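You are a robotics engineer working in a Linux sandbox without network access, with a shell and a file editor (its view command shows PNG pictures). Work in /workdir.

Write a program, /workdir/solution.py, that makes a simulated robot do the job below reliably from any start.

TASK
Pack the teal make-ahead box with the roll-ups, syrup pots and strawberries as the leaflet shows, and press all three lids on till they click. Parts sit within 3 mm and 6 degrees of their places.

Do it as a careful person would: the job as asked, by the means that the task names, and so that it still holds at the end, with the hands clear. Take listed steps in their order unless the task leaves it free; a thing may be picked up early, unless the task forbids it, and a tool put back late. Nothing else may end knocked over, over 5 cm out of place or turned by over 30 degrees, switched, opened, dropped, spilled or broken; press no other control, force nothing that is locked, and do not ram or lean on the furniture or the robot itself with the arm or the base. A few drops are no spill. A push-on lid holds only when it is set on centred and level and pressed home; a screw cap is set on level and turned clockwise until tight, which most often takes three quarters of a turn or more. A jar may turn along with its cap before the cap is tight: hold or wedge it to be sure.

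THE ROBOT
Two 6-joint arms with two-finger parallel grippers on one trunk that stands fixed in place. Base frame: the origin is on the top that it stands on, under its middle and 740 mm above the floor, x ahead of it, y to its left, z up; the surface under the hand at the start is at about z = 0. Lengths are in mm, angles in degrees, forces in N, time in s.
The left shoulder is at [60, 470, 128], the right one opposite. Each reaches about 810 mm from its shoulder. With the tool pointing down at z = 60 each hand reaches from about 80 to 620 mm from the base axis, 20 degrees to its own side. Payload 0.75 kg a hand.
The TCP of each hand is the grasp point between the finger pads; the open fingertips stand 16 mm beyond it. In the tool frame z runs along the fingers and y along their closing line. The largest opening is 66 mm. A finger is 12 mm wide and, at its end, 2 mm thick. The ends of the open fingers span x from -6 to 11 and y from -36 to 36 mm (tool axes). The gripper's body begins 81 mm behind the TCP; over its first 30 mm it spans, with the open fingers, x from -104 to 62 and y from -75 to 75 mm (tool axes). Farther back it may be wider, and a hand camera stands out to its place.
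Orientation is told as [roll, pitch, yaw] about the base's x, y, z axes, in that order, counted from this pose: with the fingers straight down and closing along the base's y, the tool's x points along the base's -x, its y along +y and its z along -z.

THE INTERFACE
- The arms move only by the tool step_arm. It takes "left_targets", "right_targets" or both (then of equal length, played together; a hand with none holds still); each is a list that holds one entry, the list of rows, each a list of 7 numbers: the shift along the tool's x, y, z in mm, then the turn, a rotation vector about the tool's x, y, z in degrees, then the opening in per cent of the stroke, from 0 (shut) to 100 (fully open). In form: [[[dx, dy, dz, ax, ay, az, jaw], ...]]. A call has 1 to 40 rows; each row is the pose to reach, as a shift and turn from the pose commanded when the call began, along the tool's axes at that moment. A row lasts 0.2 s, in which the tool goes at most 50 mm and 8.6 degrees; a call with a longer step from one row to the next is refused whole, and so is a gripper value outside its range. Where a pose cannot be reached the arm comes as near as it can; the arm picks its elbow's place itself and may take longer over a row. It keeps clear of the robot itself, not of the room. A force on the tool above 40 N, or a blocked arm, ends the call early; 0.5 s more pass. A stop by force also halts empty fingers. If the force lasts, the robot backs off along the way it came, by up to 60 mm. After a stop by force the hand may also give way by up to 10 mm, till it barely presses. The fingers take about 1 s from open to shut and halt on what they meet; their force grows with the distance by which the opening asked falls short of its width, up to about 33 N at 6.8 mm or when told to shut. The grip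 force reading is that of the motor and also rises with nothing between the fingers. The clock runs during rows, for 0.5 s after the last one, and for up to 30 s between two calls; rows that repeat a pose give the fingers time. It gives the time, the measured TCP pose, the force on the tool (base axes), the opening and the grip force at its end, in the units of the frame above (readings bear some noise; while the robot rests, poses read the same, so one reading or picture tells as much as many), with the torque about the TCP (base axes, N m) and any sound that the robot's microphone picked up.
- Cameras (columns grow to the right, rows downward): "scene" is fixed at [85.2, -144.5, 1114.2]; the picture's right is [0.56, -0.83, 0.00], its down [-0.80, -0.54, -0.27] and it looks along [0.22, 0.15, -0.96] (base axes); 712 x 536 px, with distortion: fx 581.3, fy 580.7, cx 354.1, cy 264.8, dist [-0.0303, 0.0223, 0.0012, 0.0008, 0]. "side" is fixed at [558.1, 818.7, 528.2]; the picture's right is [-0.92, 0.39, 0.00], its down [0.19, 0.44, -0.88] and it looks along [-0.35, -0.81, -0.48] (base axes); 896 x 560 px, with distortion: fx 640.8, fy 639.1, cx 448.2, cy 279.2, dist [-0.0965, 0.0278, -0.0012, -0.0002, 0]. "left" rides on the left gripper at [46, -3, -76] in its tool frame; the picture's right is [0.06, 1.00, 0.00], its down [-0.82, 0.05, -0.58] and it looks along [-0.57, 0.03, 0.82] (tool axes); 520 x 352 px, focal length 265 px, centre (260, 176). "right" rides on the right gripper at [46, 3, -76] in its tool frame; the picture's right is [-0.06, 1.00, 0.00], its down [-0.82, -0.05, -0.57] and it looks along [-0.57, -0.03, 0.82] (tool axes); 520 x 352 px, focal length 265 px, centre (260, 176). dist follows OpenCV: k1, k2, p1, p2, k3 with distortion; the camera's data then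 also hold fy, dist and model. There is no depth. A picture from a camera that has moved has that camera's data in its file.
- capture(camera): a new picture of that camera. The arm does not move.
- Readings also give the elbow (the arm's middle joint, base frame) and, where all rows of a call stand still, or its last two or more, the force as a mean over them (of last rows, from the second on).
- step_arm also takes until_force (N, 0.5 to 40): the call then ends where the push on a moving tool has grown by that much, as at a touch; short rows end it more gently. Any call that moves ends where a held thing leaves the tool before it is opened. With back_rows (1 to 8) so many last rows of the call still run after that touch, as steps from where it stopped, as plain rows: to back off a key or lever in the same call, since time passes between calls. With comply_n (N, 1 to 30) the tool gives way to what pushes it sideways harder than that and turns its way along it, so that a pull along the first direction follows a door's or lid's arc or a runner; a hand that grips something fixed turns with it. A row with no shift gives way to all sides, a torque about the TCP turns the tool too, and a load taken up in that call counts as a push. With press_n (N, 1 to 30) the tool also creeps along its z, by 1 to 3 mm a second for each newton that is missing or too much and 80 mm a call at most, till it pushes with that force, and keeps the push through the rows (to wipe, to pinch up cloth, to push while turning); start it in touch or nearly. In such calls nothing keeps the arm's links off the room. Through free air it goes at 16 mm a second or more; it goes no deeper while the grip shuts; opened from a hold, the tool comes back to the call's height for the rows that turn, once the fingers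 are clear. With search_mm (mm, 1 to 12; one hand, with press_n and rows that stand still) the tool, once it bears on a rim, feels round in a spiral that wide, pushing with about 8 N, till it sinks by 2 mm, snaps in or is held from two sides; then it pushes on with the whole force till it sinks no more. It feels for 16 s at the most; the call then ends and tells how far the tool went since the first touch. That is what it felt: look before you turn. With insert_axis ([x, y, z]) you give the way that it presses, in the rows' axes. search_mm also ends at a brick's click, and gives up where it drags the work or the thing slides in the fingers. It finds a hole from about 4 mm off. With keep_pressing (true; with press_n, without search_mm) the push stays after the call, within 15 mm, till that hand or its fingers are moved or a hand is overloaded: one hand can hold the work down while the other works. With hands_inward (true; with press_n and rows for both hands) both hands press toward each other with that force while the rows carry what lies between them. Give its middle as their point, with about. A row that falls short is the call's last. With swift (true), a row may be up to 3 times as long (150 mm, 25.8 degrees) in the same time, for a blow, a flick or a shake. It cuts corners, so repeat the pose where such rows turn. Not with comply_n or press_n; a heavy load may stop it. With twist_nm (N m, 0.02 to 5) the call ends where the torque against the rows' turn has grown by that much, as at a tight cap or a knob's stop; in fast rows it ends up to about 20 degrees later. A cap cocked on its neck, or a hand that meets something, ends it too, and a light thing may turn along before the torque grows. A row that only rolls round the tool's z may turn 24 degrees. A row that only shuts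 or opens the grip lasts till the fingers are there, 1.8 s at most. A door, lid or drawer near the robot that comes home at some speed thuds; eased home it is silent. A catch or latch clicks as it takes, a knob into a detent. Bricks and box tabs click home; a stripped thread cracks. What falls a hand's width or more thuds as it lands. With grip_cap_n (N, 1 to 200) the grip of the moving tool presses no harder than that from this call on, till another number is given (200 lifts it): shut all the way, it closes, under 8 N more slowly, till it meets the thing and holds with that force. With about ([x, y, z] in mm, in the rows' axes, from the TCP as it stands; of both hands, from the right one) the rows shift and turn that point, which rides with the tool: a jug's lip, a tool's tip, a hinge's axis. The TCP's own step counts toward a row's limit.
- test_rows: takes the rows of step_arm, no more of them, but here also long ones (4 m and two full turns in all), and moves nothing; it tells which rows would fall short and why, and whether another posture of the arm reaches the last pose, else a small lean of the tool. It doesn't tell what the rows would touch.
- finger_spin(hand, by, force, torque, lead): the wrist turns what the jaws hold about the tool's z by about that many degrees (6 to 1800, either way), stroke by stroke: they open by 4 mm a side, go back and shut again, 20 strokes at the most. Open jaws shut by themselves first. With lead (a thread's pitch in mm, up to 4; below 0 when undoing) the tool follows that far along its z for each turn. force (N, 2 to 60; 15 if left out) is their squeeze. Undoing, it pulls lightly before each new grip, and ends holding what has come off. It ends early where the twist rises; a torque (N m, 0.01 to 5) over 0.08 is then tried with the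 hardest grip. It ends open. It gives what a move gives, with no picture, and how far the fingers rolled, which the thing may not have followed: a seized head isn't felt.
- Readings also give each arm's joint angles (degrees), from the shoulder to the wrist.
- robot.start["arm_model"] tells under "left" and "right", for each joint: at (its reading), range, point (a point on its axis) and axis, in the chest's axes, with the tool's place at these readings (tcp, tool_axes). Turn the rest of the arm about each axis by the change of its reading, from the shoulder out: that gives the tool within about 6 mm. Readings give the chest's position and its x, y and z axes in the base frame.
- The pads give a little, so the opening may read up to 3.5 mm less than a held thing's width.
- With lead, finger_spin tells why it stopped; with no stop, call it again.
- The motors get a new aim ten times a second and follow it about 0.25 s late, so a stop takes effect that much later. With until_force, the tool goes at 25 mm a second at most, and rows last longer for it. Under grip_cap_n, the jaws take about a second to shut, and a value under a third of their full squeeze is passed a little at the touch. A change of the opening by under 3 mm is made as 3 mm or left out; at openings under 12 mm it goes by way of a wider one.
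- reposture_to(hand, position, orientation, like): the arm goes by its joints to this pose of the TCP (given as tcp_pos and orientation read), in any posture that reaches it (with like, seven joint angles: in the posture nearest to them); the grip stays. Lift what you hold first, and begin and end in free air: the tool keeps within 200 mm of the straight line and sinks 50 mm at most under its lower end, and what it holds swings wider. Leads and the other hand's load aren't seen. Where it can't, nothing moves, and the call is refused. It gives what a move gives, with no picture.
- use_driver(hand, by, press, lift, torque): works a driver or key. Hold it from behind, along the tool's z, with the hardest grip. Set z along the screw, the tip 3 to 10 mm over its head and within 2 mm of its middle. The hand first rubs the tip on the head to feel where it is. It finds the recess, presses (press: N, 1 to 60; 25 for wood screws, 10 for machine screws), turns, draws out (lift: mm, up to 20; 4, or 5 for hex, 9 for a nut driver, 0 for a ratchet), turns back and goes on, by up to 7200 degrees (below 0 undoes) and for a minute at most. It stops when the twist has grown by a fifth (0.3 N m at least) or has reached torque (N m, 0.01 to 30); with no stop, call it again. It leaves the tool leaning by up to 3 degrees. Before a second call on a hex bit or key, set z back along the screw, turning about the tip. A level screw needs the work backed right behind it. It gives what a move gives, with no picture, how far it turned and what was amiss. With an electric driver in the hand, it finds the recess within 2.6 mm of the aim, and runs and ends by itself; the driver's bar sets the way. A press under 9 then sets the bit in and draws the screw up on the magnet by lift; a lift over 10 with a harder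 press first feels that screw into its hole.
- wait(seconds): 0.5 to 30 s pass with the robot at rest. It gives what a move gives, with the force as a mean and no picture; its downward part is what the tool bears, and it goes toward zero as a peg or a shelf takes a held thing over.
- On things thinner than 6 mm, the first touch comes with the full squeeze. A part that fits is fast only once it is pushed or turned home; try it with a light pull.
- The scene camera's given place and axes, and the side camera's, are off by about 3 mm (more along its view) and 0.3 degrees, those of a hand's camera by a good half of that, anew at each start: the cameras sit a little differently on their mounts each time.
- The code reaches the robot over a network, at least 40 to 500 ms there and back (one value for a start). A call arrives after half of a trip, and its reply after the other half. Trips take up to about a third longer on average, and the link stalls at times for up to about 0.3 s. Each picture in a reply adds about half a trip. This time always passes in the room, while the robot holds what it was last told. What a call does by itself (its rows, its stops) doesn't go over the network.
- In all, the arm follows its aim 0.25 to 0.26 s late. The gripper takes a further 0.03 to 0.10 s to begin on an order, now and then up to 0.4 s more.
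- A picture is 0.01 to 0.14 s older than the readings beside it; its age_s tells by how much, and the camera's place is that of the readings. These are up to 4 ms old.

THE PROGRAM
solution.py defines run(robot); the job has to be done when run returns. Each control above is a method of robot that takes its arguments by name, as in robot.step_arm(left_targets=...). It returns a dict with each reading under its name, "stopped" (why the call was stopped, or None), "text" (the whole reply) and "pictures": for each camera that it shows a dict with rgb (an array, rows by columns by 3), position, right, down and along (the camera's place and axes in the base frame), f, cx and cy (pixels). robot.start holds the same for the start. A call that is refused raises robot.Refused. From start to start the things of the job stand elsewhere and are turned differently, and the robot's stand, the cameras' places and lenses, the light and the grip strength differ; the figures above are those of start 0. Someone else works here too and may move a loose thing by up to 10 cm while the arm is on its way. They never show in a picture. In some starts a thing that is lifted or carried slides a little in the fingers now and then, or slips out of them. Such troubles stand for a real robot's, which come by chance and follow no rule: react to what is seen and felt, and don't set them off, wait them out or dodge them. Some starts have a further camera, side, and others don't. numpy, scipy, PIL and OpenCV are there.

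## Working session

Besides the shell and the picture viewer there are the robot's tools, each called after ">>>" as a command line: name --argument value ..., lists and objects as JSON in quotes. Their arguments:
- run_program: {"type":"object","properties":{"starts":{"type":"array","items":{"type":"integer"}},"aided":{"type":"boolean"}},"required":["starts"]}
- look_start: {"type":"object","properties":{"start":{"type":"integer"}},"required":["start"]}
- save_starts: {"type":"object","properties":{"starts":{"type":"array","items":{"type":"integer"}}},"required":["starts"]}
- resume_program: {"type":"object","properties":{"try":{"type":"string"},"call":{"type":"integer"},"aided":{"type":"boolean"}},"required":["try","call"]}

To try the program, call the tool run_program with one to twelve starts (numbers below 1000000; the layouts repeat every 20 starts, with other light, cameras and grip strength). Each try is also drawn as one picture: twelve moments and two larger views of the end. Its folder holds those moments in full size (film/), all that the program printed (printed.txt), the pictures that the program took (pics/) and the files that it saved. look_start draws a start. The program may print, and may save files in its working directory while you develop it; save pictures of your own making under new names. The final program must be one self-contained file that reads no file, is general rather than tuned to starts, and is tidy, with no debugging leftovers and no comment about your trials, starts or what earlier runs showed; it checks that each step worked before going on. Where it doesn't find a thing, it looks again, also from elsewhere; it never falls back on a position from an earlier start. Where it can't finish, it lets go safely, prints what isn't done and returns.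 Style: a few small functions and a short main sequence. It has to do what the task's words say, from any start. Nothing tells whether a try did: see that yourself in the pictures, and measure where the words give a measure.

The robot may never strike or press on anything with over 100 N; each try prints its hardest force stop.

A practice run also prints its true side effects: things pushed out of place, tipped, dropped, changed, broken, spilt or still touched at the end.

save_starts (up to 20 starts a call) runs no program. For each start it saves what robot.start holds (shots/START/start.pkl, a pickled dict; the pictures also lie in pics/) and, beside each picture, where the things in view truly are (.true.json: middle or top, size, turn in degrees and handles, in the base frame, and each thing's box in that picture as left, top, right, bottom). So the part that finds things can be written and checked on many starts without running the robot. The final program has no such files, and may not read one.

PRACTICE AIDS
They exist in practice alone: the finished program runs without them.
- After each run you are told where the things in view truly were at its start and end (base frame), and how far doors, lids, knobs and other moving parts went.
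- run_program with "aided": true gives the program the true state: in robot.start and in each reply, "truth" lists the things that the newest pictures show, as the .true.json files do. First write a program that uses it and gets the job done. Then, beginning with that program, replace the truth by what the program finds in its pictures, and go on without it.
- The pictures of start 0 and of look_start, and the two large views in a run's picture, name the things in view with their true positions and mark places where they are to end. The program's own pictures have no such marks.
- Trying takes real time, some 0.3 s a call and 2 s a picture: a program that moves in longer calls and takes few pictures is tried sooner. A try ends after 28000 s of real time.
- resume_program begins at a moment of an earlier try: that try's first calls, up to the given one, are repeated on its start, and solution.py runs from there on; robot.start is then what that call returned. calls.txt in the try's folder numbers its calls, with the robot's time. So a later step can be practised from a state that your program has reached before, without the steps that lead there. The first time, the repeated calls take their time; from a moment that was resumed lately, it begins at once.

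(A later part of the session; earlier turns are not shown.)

```bash
cd /workdir && wc -l dev/src/*.py && cat dev/src/g_job.py
```

```text
  172 dev/src/a_geometry.py
  206 dev/src/b_vision.py
  201 dev/src/c_parts.py
   70 dev/src/d_belief.py
  234 dev/src/e_arm.py
  250 dev/src/f_room.py
  494 dev/src/g_job.py
 1627 total


# ---------------------------------------------------------------- finding

STATIONS = [(x, y, 10) for x, n in ((120, 2), (260, 3), (400, 3)) for y in 150 * np.arange(-n, n + 1)]
VIEWS = [(40, 42, 290), (0, 55, 350), (-36, 55, 350), (-40, 42, 290)]     # swerve, slant and distance


def visit(room, arm, target, *view):
    """Points a hand's camera at a target as well as it can, the other hand being out of the way."""
    other, tool = room.other(arm), arm.overview(target, *view)
    if apart(other.pose, tool) < 280:
        other.park()
    arm.jaw = STROKE
    if arm.strain(tool) < 1.3:
        with suppress(Setback):
            arm.travel(tool)


def spot(room, thing, target, swerve=0):
    """Looks for a thing round a point, with the free hand that gets there best."""
    arm = min(room.free_arms(), key=lambda arm: arm.strain(arm.overview(target)))
    visit(room, arm, target, swerve)
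    return room.look(arm.side, thing)[thing]


def whereabouts(room, thing):
    """Points at which to seek a lost thing: its last place, those that the scene camera hints at, the whole table."""
    last = (*thing.place()[:2, 3], 10)
    if thing.place()[2, 3] > -50:
        yield last
    for arm in room.arms.values():
        arm.park()
    hints = [sighting.place for sighting in room.sightings(room.capture("scene"), thing)[:3]]
    thing.hunches = thing.hunches[:1] + hints
    yield from (hint[:3, 3] for hint in hints)
    yield from sorted(STATIONS, key=lambda station: norm(np.subtract(station, last)))


def find(room, thing):
    """Seeks a thing if it is lost; a find counts once a second look, centred on it, bears it out."""
    for arm in room.arms.values():
        load = room.load(arm)
        if load and not thing.known and not room.look(room.other(arm).side, thing)[thing] and load.kind is LID:
            put_back(room, arm)
    targets = whereabouts(room, thing)
    while not thing.known:
        target = next(targets, None)
        if target is None:
            raise Stuck(f"the {thing.kind.name} is nowhere to be seen")
        if spot(room, thing, target):
            thing.hunches = [thing.place()]
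            thing.lose()
            spot(room, thing, thing.place()[:3, 3], 40)


def calibrate(room, arm):
    """Looks at the box from several sides, till each of them agrees with the others."""
    agreed = 0
    for view in VIEWS * 3:
        find(room, room.box)
        visit(room, arm, carried(room.box.place(), (0, 0, 30)), *view)
        agreed = agreed + 1 if room.calibrate_arm(arm) else 1
        if agreed == len(VIEWS):
            return


def survey(room):
    """Finds the things from above, calibrates the arms, and has each find borne out from near by."""
    for arm in room.arms.values():
        arm.park()
        room.calibrate_mount(arm.side)
    room.look("scene", *room.things)
    for arm in room.arms.values():
        calibrate(room, arm)
        visit(room, arm, room.box.place()[:3, 3] + np.multiply(SHOULDERS[arm.side], (0, 0.65, 0)))
        room.look(arm.side)
        arm.park()
    for thing in room.things:
        if thing.kind is not TRAY:
            if thing.rough and not spot(room, thing, thing.place()[:3, 3]):
                thing.lose()
            find(room, thing)


# ---------------------------------------------------------------- planning

CARRY = 80                # how high the underside of a carried thing is


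@dataclass(eq=False)
class Seat:
    """Where a part belongs, on the part in the seat base or else on the table."""

    kind: Kind
    base: object
    pose: np.ndarray
    meet: float           # from this far above it, the part may touch something
    drop: float = -1      # this far above it, the part is let go
    play: float = 3       # how far it may lie off sideways
    stress: tuple = (1, 1)  # how much a miss along x and along y counts
    snaps: bool = False
    thing: Thing = None
    lead: tuple = (0, 0)  # how far it is aimed off, against the misses so far
    tries: int = 0
    done: bool = False

    def place(self):
        """Its pose in the room; where a loose base lies off its own place, it meets that halfway."""
        if not self.base:
            return self.pose
        base = upright(self.base.thing.place(), 0)
        off = (self.base.place() - base)[:2, 3] if self.base.drop > 0 else np.zeros(2)
        return level(*off / 2) @ base @ self.pose

    def bases(self):
        return [*self.base.bases(), self.base.thing] if self.base else []

    def jostle(self):
        """Allows for what it stands on having been nudged."""
        for base in self.bases():
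            base.loosen(base.kind.doubt(0.8, 0, 0))

    def tool(self, turn, height=0):
        """The pose of the tool that holds the part here."""
        return self.place() @ level(*self.lead, height, turn) @ inv(self.thing.pose)

    def offset(self):
        """How far the part is off: sideways, upward at its highest end, and in angle."""
        kind, T = self.kind, inv(self.place()) @ self.thing.place()
        cosine = max(min(level(yaw=turn)[:3, k] @ T[:3, k] for k in kind.axes) for turn in kind.turns)
        ends = kind.shape.bounds[-1, :2] * (1, 2 in kind.axes)
        angle = np.degrees(np.arccos(min(cosine, 1)))
        return np.array([norm(T[:2, 3] * self.stress), T[2, 3] + abs(T[2, :2]) @ ends, angle])

    def aim_off(self):
        """Makes up for a small miss the next time."""
        miss = (inv(self.place()) @ self.thing.place())[:2, 3] * np.minimum(self.stress, 1) ** 2
        if norm(miss) < 4:
            self.lead = np.clip(self.lead - 0.6 * miss, -2, 2)

    def filled(self, margin=0):
        return (self.offset() < np.add((self.play, 3.5, 4.5), np.multiply((0.2, 0, 0.3), self.tries)) + margin).all()

    def nearly_filled(self):
        return self.drop > 0 and (self.offset() < (15, 4, 35)).all()

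    def upset(self):
        """Whether the empty box has been moved well away, or a part that lies loose in its seat has been nudged."""
        if not self.base:
            return self.done and not self.thing.bears() and not self.filled(15)
        return self.done and self.drop > 0 and not self.filled(0.5)


def free_spot(room):
    """The place for the box, clear of other things, where both hands reach it best."""
    slab = Shape([BOX.shape.bounds], 8)
    spots = [level(x, y, 0, -90) for x, y in product(range(175, 330, 5), range(-65, 130, 5))]
    spots.sort(key=lambda spot: apart(spot, level(195, 5)))
    return next((spot for spot in spots if room.clearance(slab, spot, room.box) > 12), upright(room.box.place(), 0))


def elbow_room(room, thing, tool, jaw):
    """How near the hand comes to the neighbours of a thing."""
    return room.clearance(hand_shape(round(jaw)), tool, thing)


def jaw_for(room, thing, tool):
    """The widest opening round a thing that its neighbours allow."""
    jaws = np.minimum(thing.kind.width + np.array([16, 12, 9, 6, 4]), STROKE)
    gaps = np.array([elbow_room(room, thing, tool, jaw) for jaw in jaws])
    return jaws[np.argmax(gaps >= min(2, gaps.max() - 0.3))]


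def awkwardness(room, arm, thing, tool):
    strain = max(arm.strain(tool), arm.strain(raised(tool, CARRY)))
    if strain > 1.3:
        return 10 * strain
    gaps = np.array([elbow_room(room, thing, tool, thing.kind.width + more) for more in (-2, 7)])
    return strain ** 4 + (np.maximum(5 - gaps, 0) ** 2).sum() / 60


def swerve_cost(arm, A, B):
    """A small cost for how far the wrist rolls between two tool poses."""
    return abs(joint_angles(arm.side, A)[5] - joint_angles(arm.side, B)[5]) / 1500


def plan(room, seat):
    """The arm and the grip that suit both where the part is and where it goes."""
    thing, options = seat.thing, []
    for arm, grip in product(room.free_arms(), seat.kind.grips()):
        grips = [level(yaw=turn) @ grip for turn in seat.kind.turns]
        ends = [(awkwardness(room, arm, thing, seat.place() @ grip), seat.place() @ grip) for grip in grips]
        ends = sorted(ends, key=lambda end: end[0])[:4]
        for grip in grips:
            tool = upright(thing.place()) @ grip
            cost = awkwardness(room, arm, thing, tool) + min(c + swerve_cost(arm, tool, end) for c, end in ends)
            cost += apart(tool, arm.pose) / 2000 + swerve_cost(arm, arm.pose, tool) / 2
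            cost += 0.3 * sum(norm(twist(inv(tool) @ failed)) < 20 for failed in thing.tried)
            cost += 0.2 * norm(grip[:2, 2])
            options.append((cost, arm, grip))
    return min(options, key=lambda option: option[0])[1:]


# ---------------------------------------------------------------- handling

def backed(tool, height):
    """The tool drawn back along its axis till its tips are at least this high."""
    return tool @ pose((0, 0, max(0, height - carried(tool, PAD)[2]) / tool[2, 2]))


def watch(room, arm, seat, busy=None):
    """Posts a hand where it sees a seat from the side; parks it if it holds something or would be in the way."""
    post = arm.viewpoint((*seat.place()[:2, 3], 50), -110 * np.sign(SHOULDERS[arm.side][1]), 55, 350)
    if room.load(arm) or busy is not None and apart(post, busy) < 150:
        arm.park()
    elif norm(arm.miss(post)) > 25:
        arm.jaw = STROKE
        arm.travel(post)


def inspect(room, arm, seat, verdict=None):
    """Measures a part at its seat with the hand over it and with the other one.

    Tells whether the part is seen, plainly missing (False) or neither, counting in an earlier verdict.
    """
    part, bases = seat.thing, seat.bases()
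    near = room.look(arm.side, *bases, part)
    far = room.look(room.other(arm).side, *bases, *[part] * (part.held() or not near.get(part)))
    if part.held():
        room.measure(room.shots[arm.side], part)
        if part.pose[2, 2] > -0.82:
            put_back(room, arm)
            raise Setback(f"the {part.kind.name} has tipped in the fingers")
    hidden = part.kind is LID and room.box.covers(part.place())
    insist(room.box, hidden or either(near.get(room.box), far.get(room.box)) is not False)
    return either(verdict, near.get(part), far.get(part))


def either(*verdicts):
    return max((verdict for verdict in verdicts if verdict is not None), default=None)


def insist(thing, there):
    if not there:
        thing.lose()
        raise Setback(f"the {thing.kind.name} is not where it was")


def approach(room, arm, seat, grip):
    """Brings the open hand over a part and measures it, from high and from low."""
    thing = seat.thing
    thing.tried.append(upright(thing.place()) @ grip)
    hover = backed(thing.tried[-1], thing.span_z()[1] + 85)
    watch(room, room.other(arm), seat, hover)
    arm.jaw = STROKE
    arm.travel(min(hover @ pose((35, 0, 0)), hover, key=lambda tool: max(arm.strain(tool), 0.9)))
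    verdict = room.look(arm.side, *thing.ancestors(), thing)[thing]
    insist(thing, verdict or thing.parent)
    arm.move(backed(upright(thing.place()) @ grip, max(CARRY, thing.span_z()[1] + 18)))
    if thing.parent:
        insist(thing, inspect(room, arm, seat, verdict) is not False)
    else:
        insist(thing, room.look(arm.side, thing)[thing])


def grasp(room, arm, thing, grip):
    """Closes the hand on the thing below it."""
    kind, tool = thing.kind, upright(thing.place()) @ grip
    arm.set_jaw(jaw_for(room, thing, tool))
    arm.move(backed(tool, thing.span_z()[1] + 5), pace=8, until_force=15)
    insist(thing, room.look(arm.side, thing)[thing] is not False)
    tool = upright(thing.place()) @ grip
    arm.move(tool, pace=5, touch=True, until_force=15)
    if norm(arm.miss(tool)) > 4.5:
        raise Setback(f"the fingers do not get round the {kind.name}")
    arm.set_jaw(0, grip_cap_n=kind.squeeze)
    if not kind.fills(arm.opening):
        raise Setback(f"the fingers have missed the {kind.name}")
    thing.origin = upright(thing.place())
    thing.hold(arm, grip)


def pick_up(room, arm, thing, grip):
    grasp(room, arm, thing, grip)
    arm.move(raised(arm.pose, 25), pace=6, touch=True)
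    room.look(arm.side, thing)


def wiggle(arm, goal, radius):
    """Circles the tips round a goal, by the wrist alone."""
    angles = np.arange(1, 13) * np.pi / 5
    sizes = np.degrees(radius / 240) * np.r_[0.5, np.ones(9), 0.5, 0]
    turns = sizes[:, None] * np.c_[np.sin(angles), np.cos(angles), 2 * np.sin(1.5 * angles)]
    arm.move(*[goal @ pose((0, 0, -WRIST)) @ pose(turn=turn) @ pose((0, 0, WRIST)) for turn in turns], touch=True)


def carry(room, arm, seat):
    """Brings the part in a hand just over its seat; gives the turn in which it will go in."""
    thing = seat.thing
    turn = min(seat.kind.turns, key=lambda turn: awkwardness(room, arm, thing, seat.tool(turn))
               + swerve_cost(arm, arm.pose, seat.tool(turn)))
    top = CARRY - seat.pose[2, 3] - seat.kind.bottom
    arm.move(raised(arm.pose, max(0, CARRY - thing.span_z()[0])), pace=10, touch=True)
    aside = [220 * np.sign(SHOULDERS[arm.side][1])] * (seat.kind is LID)    # the lid will hide the box
    for y in [*aside, 0]:
        arm.move(level(y=y) @ seat.tool(turn, top), pace=15)
        watch(room, room.other(arm), seat)
        inspect(room, arm, seat)
    thing.hunches = [seat.place() @ level(yaw=turn)]
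    for height in (seat.meet + 14, seat.meet + 4):
        arm.move(seat.tool(turn, min(height, top)), pace=6)
    inspect(room, arm, seat)
    if not thing.kind.fills(arm.opening):
        raise Setback(f"the {thing.kind.name} has left the fingers")
    return turn


def lower(room, arm, seat, turn, height):
    """Takes the part in a hand down to a height over its seat, wiggling it if it catches."""
    for radius in (0, 1, 1.8, 2.6, 3.4):
        goal = seat.tool(turn, height)
        if radius:
            wiggle(arm, goal, radius)
        else:
            arm.move(goal, pace=3, touch=True)
        arm.steer(goal)
        if height > seat.meet:
            return
        if radius or height > seat.meet - 6.5 or height == seat.drop > 0:
            seat.jostle()
            inspect(room, arm, seat)
        if not seat.base or seat.offset()[1] < max(height, 1.5) + 1.5 + 1.5 * seat.tries:
            return
    raise Setback(f"the {seat.kind.name} does not go in")


def insert(room, arm, seat):
    """Takes the part in a hand to its seat and lowers it in, in steps too short to push hard."""
    turn = carry(room, arm, seat)
    for height in [seat.meet + 2, *np.arange(seat.meet - 5.5, seat.drop + 1, -7), seat.drop]:
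        lower(room, arm, seat, turn, height)
        if seat.drop < 0 and height < seat.meet and seat.offset()[0] > seat.play + 0.5 + 0.5 * seat.tries:
            raise Setback(f"the {seat.kind.name} goes in beside its slot")
    if seat.drop > 0:
        arm.settle(seat.tool(turn, seat.drop))


def let_go(room, arm, thing, z, base=None):
    """Opens the fingers round a thing, which settles at about the height z, and draws them back."""
    arm.set_jaw(jaw_for(room, thing, arm.pose))
    doubt = BOX.doubt(3, 0.3, 0.15) if thing is room.box else thing.kind.doubt(1.2, 0.8, 0.8)
    thing.rest(upright(thing.place(), z), doubt, base)
    arm.move(backed(arm.pose, max(CARRY, thing.span_z()[1] + 18)), pace=8, touch=True)


def shift(room, arm, seat, grip):
    """Moves a part that lies loose in its seat to its place, the fingers no deeper than when they let it go."""
    grasp(room, arm, seat.thing, raised(grip, seat.drop))
    turn = min(seat.kind.turns, key=lambda turn: abs(wrap(heading(seat.tool(turn)) - heading(arm.pose))))
    arm.move(seat.tool(turn, 1.5), pace=2, touch=True)
    inspect(room, arm, seat)
    arm.settle(seat.tool(turn, 1.5))


def put_back(room, arm):
    """Sets what a hand holds down where it was taken from."""
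    thing = room.load(arm)
    height = arm.pose[2, 3] + CARRY - thing.span_z()[0]
    arm.travel(thing.origin @ inv(thing.pose), height, pace=10, touch=True)
    let_go(room, arm, thing, thing.origin[2, 3])


def press(room, arm, seat):
    """Presses on the middle of a lid with the shut fingers, harder and harder till it clicks."""
    lid = seat.thing
    tools = [level(*carried(lid.place(), (0, 0, lid.kind.top)), yaw) @ DOWN @ pose(-np.array(PAD)) for yaw in ROUND]
    tool = min(tools, key=lambda tool: max(arm.strain(tool), 0.7) + swerve_cost(arm, arm.pose, tool)
               - elbow_room(room, lid, tool, 8) / 50)
    arm.jaw = 8
    arm.move(backed(tool, lid.span_z()[1] + 40))
    arm.move(raised(tool, 4), pace=6)
    arm.move(raised(tool, -3), pace=3, touch=True)
    for force in (20, 26, 30):
        if not arm.clicked:
            arm.send([arm.aim] * 25, press_n=force)
    arm.draw_back(80)
    seat.jostle()


def recover(room):
    """After a setback: notes what has left the fingers, and draws low hands back."""
    for arm in room.arms.values():
        thing = room.load(arm)
        if thing:
            arm.set_jaw(0)
            if not thing.kind.fills(arm.opening):
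                thing.lose()
        if carried(arm.pose, PAD)[2] < CARRY + 30:
            if arm.jaw == 0 and not room.load(arm):
                arm.set_jaw(arm.opening + 9)
            arm.draw_back(70)


def attempt(room, seat):
    """Takes the next step toward filling a seat."""
    thing = seat.thing
    find(room, thing)
    arm = thing.parent
    if not thing.held():
        arm, grip = plan(room, seat)
        approach(room, arm, seat, grip)
        if seat.filled():
            if seat.snaps and not room.clicked():
                press(room, arm, seat)
            seat.done = not seat.snaps or room.clicked()
            if seat.done:
                return
            arm, grip = plan(room, seat)
            approach(room, arm, seat, grip)
    seat.tries = min(seat.tries + 1, 4)
    if seat.nearly_filled() and not thing.held():
        seat.aim_off()
        shift(room, arm, seat, grip)
    else:
        if not thing.held():
            pick_up(room, arm, thing, grip)
        insert(room, arm, seat)
    let_go(room, arm, thing, seat.pose[2, 3], seat.base and seat.base.thing)
    seat.jostle()


def fill(room, seat, taken):
    """Gets a part that isn't taken into a seat, trying again after setbacks."""
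    spare = [thing for thing in room.things if thing.kind is seat.kind and thing not in taken]
    seat.thing = seat.thing or min(spare, key=lambda thing: (not thing.known, apart(thing.place(), seat.place())))
    seat.done = False
    for arm in room.arms.values():
        arm.clicked = False
    for _ in range(10):
        try:
            find(room, room.box)
            if seat.base and seat.base.upset():
                fill(room, seat.base, taken)
            attempt(room, seat)
        except Setback as trouble:
            print("Setback:", trouble)
            recover(room)
        if seat.done:
            seat.thing.tried, seat.lead = [], (0, 0)
            return
    raise Stuck(f"the {seat.kind.name} could not be put in place")


# ---------------------------------------------------------------- the job

def leaflet():
    """The seats in the leaflet's order."""
    box = Seat(BOX, None, level(), 10, play=15)
    rack = Seat(RACK, box, level(-54, 0.5, 4.3), 51.7, drop=1.5, play=1.2, stress=(0.7, 1.1))
    pots = [Seat(POT, box, level(83.2, y, 4.4), 6.6) for y in (47, -47)]
    return [box, Seat(LONG, box, level(8.7, 0, 4, 90), 38.5, play=2),
            Seat(SHORT, box, level(61.1, 0, 4), 38.5, play=2), rack,
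            *[Seat(ROLL, rack, level(0, y, 20.5), 9, drop=3, play=1.8, stress=(1, 0.3))
              for y in (64.15, -64.15, 26.1, -26.1)],
            *pots, *[Seat(CAP, pot, level(z=30.8), 6.2, snaps=True) for pot in pots],
            *[Seat(BERRY, box, level(36.8, y, 4, 90), 9, drop=3, play=2) for y in (47, -47)],
            Seat(LID, box, level(z=49), 7, play=6, snaps=True)]


def finish(room):
    """Sets down whatever is still held, and parks the hands."""
    for arm in room.arms.values():
        try:
            if room.load(arm):
                put_back(room, arm)
            arm.park()
        except Setback as trouble:
            print("Setback:", trouble)


def run(robot):
    room, seats = Room(robot), leaflet()
    try:
        survey(room)
        seats[0].pose = free_spot(room)
        for seat in seats:
            for due in [*filter(Seat.upset, seats), seat]:
                fill(room, due, [other.thing for other in seats])
    except (Setback, Stuck) as trouble:
        print("Stopped:", trouble)
    finish(room)
    undone = [seat.kind.name for seat in seats if not seat.done]
    print("Not done: " + ", ".join(undone) if undone else "The box is packed and its three lids have clicked.")
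```

```bash
cd /workdir && cat dev/src/e_arm.py dev/src/f_room.py
```

```text
# ---------------------------------------------------------------- the arms

SHOULDERS = {"left": (60, 470, 128), "right": (60, -470, 128)}
JOINTS = [((0, 0, 0), 2), ((0, 0, 0), 1), ((59.55, 0, 300), 1),
          ((0, 0, 200), 2), ((0, 0, 100), 1), ((0, 0, 104.8), 2)]
MASSES = [(0.8, (0, 0, 0)), (0.8, (20, 0, 210)), (0.32, (0, 0, 105)),
          (0.41, (0, 0, 50)), (0.12, (0, 0, 45)), (0.8, (10, 0, 0))]
SAG = np.array([0, 0.14, 0.13, 0.4, 0.4, 0])    # degrees for each N m
WRIST = 199.8             # from the wrist's middle to the TCP
REACH = 604               # from the shoulder to the wrist's middle
STROKE = 66
ARM_DOUBT = variances(1.5, 1.5, 1.5, 3, 2, 2.5, 0.05, 0.08, 0.2, 2, 1.5, 1.8)


class Setback(Exception):
    """A step went wrong and may be tried again."""


class Stuck(Exception):
    """The job cannot go on."""


def joint_frames(side, angles):
    """The frames of the six joints, and last that of the tool."""
    frames = [pose(SHOULDERS[side])]
    for angle, (offset, axis) in zip(angles, JOINTS):
        frames.append(frames[-1] @ pose(offset, np.eye(3)[axis] * angle))
    return frames[1:] + [frames[-1] @ pose((0, 0, 95))]


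def wrist_of(side, tool):
    return tool[:3, 3] - WRIST * tool[:3, 2] - SHOULDERS[side]


def joint_angles(side, tool):
    wrist = wrist_of(side, tool)
    upper, fore, crank = np.hypot(59.55, 300), 300, np.arctan2(59.55, 300)
    bend = np.arccos(np.clip((wrist @ wrist - upper ** 2 - fore ** 2) / (2 * upper * fore), -1, 1))
    waist = np.arctan2(wrist[1], wrist[0])
    shoulder = (np.arctan2(norm(wrist[:2]), wrist[2]) - crank
                - np.arctan2(fore * np.sin(bend), upper + fore * np.cos(bend)))
    forearm = Rotation.from_euler("ZY", [waist, shoulder + bend + crank]).as_matrix()
    hand = Rotation.from_matrix(forearm.T @ tool[:3, :3]).as_euler("ZYZ")
    return np.degrees([waist, shoulder, bend + crank, *hand])


def gravity_torques(frames):
    centres = np.array([carried(frame, centre) for frame, (_, centre) in zip(frames, MASSES)])
    weights = np.outer([mass for mass, _ in MASSES], (0, 0, -9.81e-3))
    return np.array([frames[j][:3, axis] @ np.cross(centres[j:] - frames[j][:3, 3], weights[j:]).sum(0)
                     for j, (_, axis) in enumerate(JOINTS)])


class Arm(Link):
    """An arm whose link is its tool's true pose.

    Its errors are six joint offsets, three joints' sag under gravity and its base's shift.
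    It commands each joint ahead of its goal by what friction will hold back.
    """

    def __init__(self, robot, side, belief):
        self.robot, self.side = robot, side
        self.errors = np.r_[np.zeros(6), -0.06, -0.08, -0.2, np.zeros(3)]
        super().__init__(belief, None, ARM_DOUBT)
        self.read(robot.start)
        self.mount = inv(self.read_pose) @ View(robot.start["pictures"][side]).told_pose
        self.aim, self.jaw, self.clicked = self.read_pose, STROKE, False
        self.way = np.zeros(6)                      # how each joint turned last, from -1 to 1
        self.friction = np.array([0.1, 0.25, 0.42, 0.16, 0.22, 0.18])
        self.lag_doubt = np.array([variances(1, s) for s in (0.04, 0.25, 0.15, 0.05, 0.06, 0.05)])

    def read(self, reply):
        turn = Rotation.from_euler("xyz", reply[self.side + "_orientation"], degrees=True)
        self.opening = reply[self.side + "_opening"]
        self.take_reading(pose(reply[self.side + "_tcp_pos"], turn.as_rotvec(degrees=True)) @ DOWN)

    def take_reading(self, tool):
        self.read_pose, self.angles = tool, joint_angles(self.side, tool)
        self.torques = gravity_torques(joint_frames(self.side, self.angles))
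        self.correct(0)

    def bias(self, torques):
        return self.errors[:6] + np.r_[0, self.errors[6:9], 0, 0] * torques

    def correct(self, step):
        self.errors = self.errors + step
        self.frames = joint_frames(self.side, self.angles + self.bias(self.torques))
        self.pose = pose(self.errors[9:]) @ self.frames[-1]

    def own_slopes(self):
        back = inv(self.frames[-1])
        turns = np.array([adjoint(back @ frame)[:, 3 + axis]
                          for frame, (_, axis) in zip(self.frames, JOINTS)]).T
        return np.c_[turns, (turns * self.torques)[:, 1:4], adjoint(back)[:, :3]]

    def readings_for(self, tool):
        """The joint readings at which the tool truly has this pose, and the torques there."""
        angles = joint_angles(self.side, pose(-self.errors[9:]) @ tool)
        torques = gravity_torques(joint_frames(self.side, angles))
        return angles - self.bias(torques), torques

    def strain(self, tool):
        """Grows as a pose comes nearer to the arm's limits, the trunk or a side wall; 1 is too near."""
        angles = self.readings_for(tool)[0]
        frames, shoulder = joint_frames(self.side, angles), SHOULDERS[self.side]
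        knuckles = carried(frames[-1], block((-28, 28), (-58, 58), [-50]))
        limits = [(norm(wrist_of(self.side, tool)) - 400) / 200,
                  (170 - norm((knuckles - shoulder)[:, :2], axis=1).min()) / 66,
                  (105 - norm(carried(tool, HAND_SKIN)[:, :2], axis=1).min()) / 50,
                  (abs(carried(frames[1], (0, 0, 300))[1]) - abs(shoulder[1])) / 110,
                  (abs(angles[0]) - 60) / 60, (angles[4] - 60) / 62, abs(angles[3]) / 150, abs(angles[5]) / 168]
        return norm(np.maximum(limits, 0), 12)

    def within_reach(self, tool):
        wrist = wrist_of(self.side, tool)
        return pose(wrist * min(0, REACH / norm(wrist) - 1)) @ tool

    def lead(self, torques):
        return self.way * (self.friction + [0, 0.07 * abs(torques[1]), 0, 0, 0, 0]) - SAG * torques

    def learn_lag(self, travel):
        """After a free move: corrects the friction and what the robot is taken to aim at."""
        aimed = joint_angles(self.side, self.aim)
        for j, miss in enumerate(aimed - self.angles - self.lead(self.torques)):
            doubt, slopes = self.lag_doubt[j], np.array([1, self.way[j]])
            doubt[0, 0] += 0.12 ** 2 + (0.12 * min(travel / 200, 1)) ** 2 + 25 * (abs(miss) > 1.2)
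            gain = doubt @ slopes / (slopes @ doubt @ slopes + 0.2 ** 2)
            doubt -= np.outer(gain, slopes @ doubt)
            aimed[j] -= gain[0] * miss
            self.friction[j] += gain[1] * miss
        self.aim = joint_frames(self.side, aimed)[-1]

    def route(self, goals, pace):
        """Tool poses through the goals, with the wrist swinging round the shoulder and rolling the way it can."""
        here, poses = self.pose, []
        for goal in goals:
            spin = wrap(heading(goal) - heading(here))
            a, b = joint_angles(self.side, here), joint_angles(self.side, goal)
            spin += 360 * np.round(((b[0] - b[5]) - (a[0] - a[5]) - spin) / 360)
            lean = twist(inv(level(yaw=spin) @ here) @ goal)[3:]
            shift = goal[:3, 3] - here[:3, 3]
            first, last = (complex(*wrist_of(self.side, T)[:2]) for T in (here, goal))
            n = int(max(norm(shift) / pace, (abs(spin) + norm(lean)) / 6)) + 1
            for part in np.arange(1, n + 1) / n:
                between = level(yaw=spin * part) @ here @ pose(turn=lean * part)
                between[2, 3] = here[2, 3] + shift[2] * part
                wrist = first ** (1 - part) * last ** part
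                between[:2, 3] += (wrist.real, wrist.imag) - wrist_of(self.side, between)[:2]
                poses.append(between)
            here = goal
        return poses

    def send(self, aims, **options):
        """Commands these poses one after the other, in as many calls as it takes."""
        steps, aims = [], [self.within_reach(aim) for aim in aims]
        for last, aim in zip([self.aim] + aims, aims):
            step = twist(inv(last) @ aim)
            n = int(max(norm(step[:3]) / 48, norm(step[3:]) / 8.3)) + 1
            steps += [nudged(last, step * k / n) for k in range(1, n + 1)]
        for k in range(0, len(steps), 40):
            rows = [[*twist(inv(self.aim) @ aim).tolist(), 100 * self.jaw / STROKE] for aim in steps[k:k + 40]]
            try:
                reply = self.robot.step_arm(**{self.side + "_targets": [rows]}, **options)
            except self.robot.Refused as reason:
                raise Setback(reason) from reason
            self.read(reply)
            self.clicked |= any(word in str(reply.get("heard")) for word in ("snap", "click"))
            self.aim = self.read_pose if reply["stopped"] else steps[k:k + 40][-1]
            if reply["stopped"]:
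                self.lag_doubt[:, 0, 0] += 1
                raise Setback(reply["stopped"])

    def move(self, *goals, pace=30, touch=False, **options):
        """Takes the tool through these true poses; with touch, it may be held up on the way."""
        start, last, aims = self.pose, self.angles, []
        for tool in self.route(goals, pace):
            angles, torques = self.readings_for(tool)
            self.way, last = np.clip(self.way + (angles - last) / 0.1, -1, 1), angles
            aims.append(joint_frames(self.side, angles + self.lead(torques))[-1])
        self.send(aims + aims[-1:], **options)
        travel = norm(twist(inv(start) @ self.pose) * (1, 1, 1, 2, 2, 2))
        self.loosen(variances(*[0.02] * 6, 0, 0, 0, 0.1, 0.1, 0.1) * travel / 100)
        if not touch:
            self.learn_lag(travel)

    def miss(self, goal):
        return self.pose[:3, 3] - goal[:3, 3]

    def steer(self, goal):
        """After a move in touch: makes up for a sideways miss in the moves to come."""
        self.aim = pose(0.7 * np.clip(self.miss(goal), -4, 4) * (1, 1, 0)) @ self.aim

    def settle(self, goal):
        """Creeps through free air to within a millimetre of a pose."""
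        for _ in range(3):
            if norm(self.miss(goal) * (1, 1, 0.5)) > 1:
                self.move(goal, pace=3)

    def travel(self, goal, height=100, **options):
        """Goes to a pose, crossing the table no lower than this height."""
        z = max(height, min(self.pose[2, 3], goal[2, 3]))
        self.move(*[raised(T, z - T[2, 3]) for T in (self.pose, goal) if T[2, 3] < z - 3], goal, **options)
        if norm(self.miss(goal)) > 6:
            self.move(goal, **options)
        if norm(self.miss(goal)) > 10:
            raise Setback(f"the {self.side} hand falls short")

    def draw_back(self, distance):
        """Backs out of a contact along the tool's axis, and finds out what the robot then aims at."""
        self.send([self.aim @ pose((0, 0, -distance * part / 6)) for part in (1, 2, 3, 4, 5, 6, 6)])
        self.way[1:3] = -1
        self.learn_lag(300)

    def set_jaw(self, jaw, **options):
        self.jaw = float(np.clip(jaw, 0, STROKE))
        self.send([self.aim] * 2, **options)

    def viewpoint(self, target, yaw, slant, distance):
        """The tool pose whose camera looks at a point along the heading yaw, slant off the plumb line."""
        camera = level(*target, yaw) @ pose(turn=(0, -slant, 0)) @ pose((0, 0, distance))
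        return camera @ pose(turn=(0, 23, 0)) @ DOWN @ pose(-self.mount[:3, 3])

    def overview(self, target, swerve=0, slant=30, distance=320):
        """An easy viewpoint on a point, about this far round from the line from the shoulder, and off side walls."""
        x, y, _ = np.subtract(target, SHOULDERS[self.side])
        yaws = np.degrees(np.arctan2(y, x)) + swerve + np.array([0, -30, 30, -70, 70, -110, 110])
        return min((self.viewpoint(target, yaw, slant, distance) for yaw in yaws),
                   key=lambda tool: (abs(carried(tool, HAND_SKIN)[:, 1]).max() > 575, max(self.strain(tool), 0.8)))

    def park(self):
        out = np.sign(SHOULDERS[self.side][1])
        self.travel(level(250, 490 * out, 250, -50 * out) @ DOWN)


# ---------------------------------------------------------------- looking

Shot = namedtuple("Shot", "camera view hands")
Sighting = namedtuple("Sighting", "score sure place doubt")


class Thing(Link):
    def __init__(self, belief, kind):
        super().__init__(belief, level(300, 0, -100), np.zeros((6, 6)), vague=kind.vague)
        self.kind, self.known = kind, False
        self.slacks = []          # covariances of what may befall it unseen, the likeliest first
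        self.rough = False        # only the scene camera has told its place
        self.origin = None        # where it was taken from
        self.hunches = []         # poses at which to try it when it is lost
        self.tried = []           # the tool poses in which a hand has come for it in vain

    def rest(self, place, doubt, parent=None):
        """Takes it to stand free at about this place in the room."""
        self.restart(inv(parent.place()) @ place if parent else place, doubt, parent)
        self.slacks = [self.kind.doubt(5, 0, 0)]
        if self.kind is not BOX and not parent:
            self.slacks.append(self.kind.doubt(5, 4, 5))

    def lose(self):
        self.rest(self.place(), np.zeros((6, 6)))
        self.known = False

    def span_z(self):
        """The heights of its lowest and its highest point."""
        heights = carried(self.place(), np.vstack(self.kind.body.corners))[:, 2]
        return heights.min(), heights.max()

    def covers(self, place):
        """Whether a place lies within its bounds, seen from above."""
        return (abs((inv(self.place()) @ place)[:2, 3]) < self.kind.body.bounds[-1, :2]).all()

    def overlaps(self, place, other):
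        """Whether at this place it would take up the same room as a thing that cannot bear it."""
        bearers = [TRAY] + [BOX, RACK] * (self.origin is not None) + [POT] * (self.kind is CAP)
        if self in other.ancestors() or other.kind in bearers and other.kind is not self.kind:
            return False
        T = inv(other.place()) @ place
        return other.kind.encloses(self.kind, T) or self.kind.encloses(other.kind, inv(T))

    def hold(self, arm, grip):
        """Takes it to be centred between the fingers, which have closed at about this grip."""
        kind, pinch = self.kind, adjoint(grip @ pose(PAD) @ level(z=-self.kind.past))
        off = twist(inv(arm.place()) @ self.place() @ grip) * (1, 0, 1, 0, 1, 0)
        doubt = variances(0.7, 0.2, 0.7, 0.4, 1, 0.3 if kind.squeeze > 10 else 1)
        self.restart(nudged(np.eye(4), off) @ inv(grip), pinch @ doubt @ pinch.T, arm)
        self.tried = []
        self.slacks = [pinch @ variances(4.5, 0.3, 5.5, *np.multiply(kind.swing, k)) @ pinch.T for k in (1, 3)]

    def held(self):
        return isinstance(self.parent, Arm)

    def bears(self):
        return any(link.parent is self for link in self.belief.links)

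    def shape(self):
        """Its shape, flattened if it is soft and between the fingers."""
        if not (self.kind.soft and self.held()):
            return self.kind.shape
        flat, turn = np.clip(self.parent.opening / self.kind.width, 0.7, 1), self.pose[:3, :3]
        return Shape([solid @ turn.T * (1, flat, flat ** -0.5) @ turn for solid in self.kind.solids])


class Room:
    """The robot, its cameras and the things round it."""

    def __init__(self, robot):
        self.robot, self.belief = robot, Belief()
        self.arms = {side: Arm(robot, side, self.belief) for side in SHOULDERS}
        self.cameras = {side: Link(self.belief, arm.mount, variances(2, 2, 2.5, 0.25, 0.25, 0.25), arm)
                        for side, arm in self.arms.items()}
        self.cameras["scene"] = Link(self.belief, View(robot.start["pictures"]["scene"]).told_pose,
                                     variances(0, 0, 10, 0, 0, 0))
        self.things = [Thing(self.belief, kind) for kind in KINDS for _ in range(kind.count)]
        self.box = next(thing for thing in self.things if thing.kind is BOX)
        self.shots = {}           # the newest of each camera

    def other(self, arm):
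        return next(other for other in self.arms.values() if other is not arm)

    def load(self, arm):
        return next((thing for thing in self.things if thing.parent is arm), None)

    def free_arms(self):
        return [arm for arm in self.arms.values() if not self.load(arm)]

    def clicked(self):
        return any(arm.clicked for arm in self.arms.values())

    def known(self, but=None):
        return [thing for thing in self.things if thing.known and thing is not but]

    def capture(self, name):
        view = View(self.robot.capture(camera=name)["pictures"][name])
        if name in self.arms:
            self.arms[name].take_reading(view.told_pose @ inv(self.arms[name].mount))
        hands = [(arm, Shape(both_fingers(FINGER, arm.opening) + HAND, 100)) for arm in self.arms.values()]
        self.shots[name] = Shot(self.cameras[name], view, hands)
        return self.shots[name]

    def calibrate_mount(self, side):
        """The open fingers show how a hand's camera sits on its mount."""
        arm, shot = self.arms[side], self.capture(side)
        fingers = Link(self.belief, np.eye(4), np.zeros((6, 6)), arm)
        T, _, doubt = self.belief.between(shot.camera, fingers)
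        fit = match(shot.view, Shape(both_fingers(FINGER_OUTLINE, arm.opening)), [black], T, doubt)
        if fit and fit.share > 0.6:
            self.belief.update(shot.camera, fingers, fit)

    def calibrate_arm(self, arm):
        """Measures the box with a hand's camera; tells whether that agrees with what was believed of the arm."""
        shot, doubt = self.capture(arm.side), self.belief.doubt.copy()
        narrow = self.fit(shot, self.box)
        arm.loosen(ARM_DOUBT)
        self.box.loosen(BOX.doubt(4, 0, 0))
        wide = self.fit(shot, self.box)
        agrees = not (narrow and wide) or wide.score < narrow.score + 0.13 and narrow.surprise < 20
        if agrees:
            self.belief.doubt = doubt
        seen = self.measure(shot, self.box)
        if seen is False:
            self.box.lose()
        return agrees and seen

    def fit(self, shot, thing, slack=0):
        back = inv(shot.camera.place())
        covers = [(other.kind.body, back @ other.place(), 0.7) for other in self.known(but=thing)]
        covers += [(shape, back @ arm.place(), 1.0) for arm, shape in shot.hands]
        T, _, doubt = self.belief.between(shot.camera, thing)
        return match(shot.view, thing.shape(), thing.kind.tints, T, doubt + slack, covers)

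    def measure(self, shot, thing, slacks=()):
        """True if a thing is seen, False if it is plainly missing, else None.

        It is taken to have moved within the first slack if that fits clearly better,
        and within a later one only if nothing else fits.
        """
        best, taken = self.fit(shot, thing), 0
        if best is None:
            return None
        seen = max(best.share, best.score) > 0.5 and best.surprise < 20
        for slack in slacks:
            fit = self.fit(shot, thing, slack)
            gain = fit and min(50, best.length / 3.3) * (fit.score - best.score) - (fit.surprise - best.surprise) / 2
            if fit and fit.share > 0.62 and fit.score > 0.5 and gain > 6:
                best, taken, seen = fit, slack, True
            if seen:
                break
        if not seen:
            return False if best.share < 0.35 and best.score < 0.5 else None
        thing.loosen(taken + thing.rough * thing.kind.doubt(30, 0, 0))
        thing.rough = False
        self.belief.update(shot.camera, thing, best)
        return True

    def align(self, shot, tray):
        """Corrects the place of a tray, whose rim is too unclear to correct the camera by."""
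        fit = self.fit(shot, tray)
        if fit and fit.share > 0.8 and fit.length > 300 and fit.surprise < 7:
            tray.rest(upright(shot.camera.place() @ fit.pose, 0), TRAY.doubt(5, 0.4, 0.2))

    def look(self, name, *focus):
        """Measures what a camera sees and seeks the lost things in focus; tells what was seen."""
        shot, seen = self.capture(name), {}
        in_turn = sorted(self.known(), key=lambda t: (t is not self.box, t in focus[-1:], t not in focus))
        for thing in in_turn if name in self.arms else ():
            if thing.kind is TRAY:
                self.align(shot, thing)
            else:
                seen[thing] = self.measure(shot, thing, thing.slacks if thing in focus else ())
        for thing in focus:
            if not thing.known:
                seen[thing] = self.seek(shot, thing)
        return seen

    def clearance(self, shape, T, but):
        """How near a shape at T comes to the things in the room."""
        gaps = [15]
        for thing in self.known(but):
            body, there = thing.kind.body, inv(thing.place()) @ T
            if but not in thing.ancestors():
                gaps += [body.gap(carried(there, shape.points)), shape.gap(carried(inv(there), body.points))]
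        return min(gaps)

    def standing(self, kind, x, y, yaw):
        """The pose of a thing that stands here on the table, a tray or the box."""
        floor = TRAY_FLOOR * any(other.kind is TRAY and other.covers(level(x, y)) for other in self.known())
        if self.box.known and self.box.covers(level(x, y)):
            floor = 49 if kind is LID else 4
        return level(x, y, floor * (1.7 if kind is ROLL else 1) - kind.bottom, yaw)

    def vacant(self, thing, place):
        return not any(thing.overlaps(place, other) for other in self.known())

    def guesses(self, thing, eye, place):
        """The poses, with their covariances, in which a thing would look from the point eye as it does at this place.

        What has been carried may have fallen on top of what the box holds.
        """
        kind = thing.kind
        options = [(place, kind.doubt(5, 2.5 if kind is ROLL else 0.4, 0.2))]
        taken = any(other.kind is kind and other.covers(place) for other in self.known())
        if thing.origin is not None and self.box.known and self.box.bears() and not taken:
            ray = eye - carried(place, kind.shape.bounds.mean(0))
            heaps = [pose(ray * height / ray[2]) @ place for height in (16, 32, 48)]
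            options += [(heap, kind.doubt(5, 5, 8)) for heap in heaps if self.box.covers(heap)]
        return [(guess @ level(yaw=twin), doubt) for (guess, doubt), twin in product(options, kind.twins)
                if self.vacant(thing, guess @ level(yaw=twin))]

    def sight(self, shot, thing, guess, doubt):
        """How well a lost thing fits near a guess."""
        thing.rest(guess, doubt)
        fit = self.fit(shot, thing)
        if fit is None:
            return Sighting(0, False, guess, doubt)
        place = shot.camera.place() @ fit.pose
        place = place if doubt[3, 3] > 1 else upright(place, guess[2, 3])
        vacant = self.vacant(thing, place)
        return Sighting(fit.score * vacant, vacant and max(fit.share, fit.score) > 0.55, place, doubt)

    def sightings(self, shot, thing):
        """The best fit of a lost thing at each hunch and at each likely place, the best of them first."""
        kind, camera, last = thing.kind, shot.camera.place(), thing.place()
        places = thing.hunches + [self.standing(kind, *place) for place in likely_places(shot.view, camera, kind)]
        groups = filter(None, (self.guesses(thing, camera[:3, 3], place) for place in places))
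        found = []
        for rank, group in enumerate(islice(groups, len(thing.hunches) + max(5, 18 // len(kind.twins)))):
            if thing is self.box and thing.origin is not None:
                group = [guess for guess in group if abs(wrap(heading(guess[0]) - heading(last))) <= 90]
            best = max((self.sight(shot, thing, *guess) for guess in group), key=lambda sighting: sighting.score)
            found.append(best._replace(score=best.score - 0.05 * min(rank, 3)))
        thing.rest(last, np.zeros((6, 6)))
        return sorted(found, key=lambda sighting: -sighting.score)

    def seek(self, shot, thing):
        """Takes a lost thing to be where it fits best, if it fits well enough."""
        best = next((sighting for sighting in self.sightings(shot, thing) if sighting.sure), None)
        if best is None:
            return False
        thing.rest(best.place, best.doubt, self.box if self.box.known and self.box.covers(best.place) else None)
        thing.known, thing.rough, thing.hunches = True, thing is not self.box, []
        if shot.camera.parent:
            self.measure(shot, thing)
        return True
```

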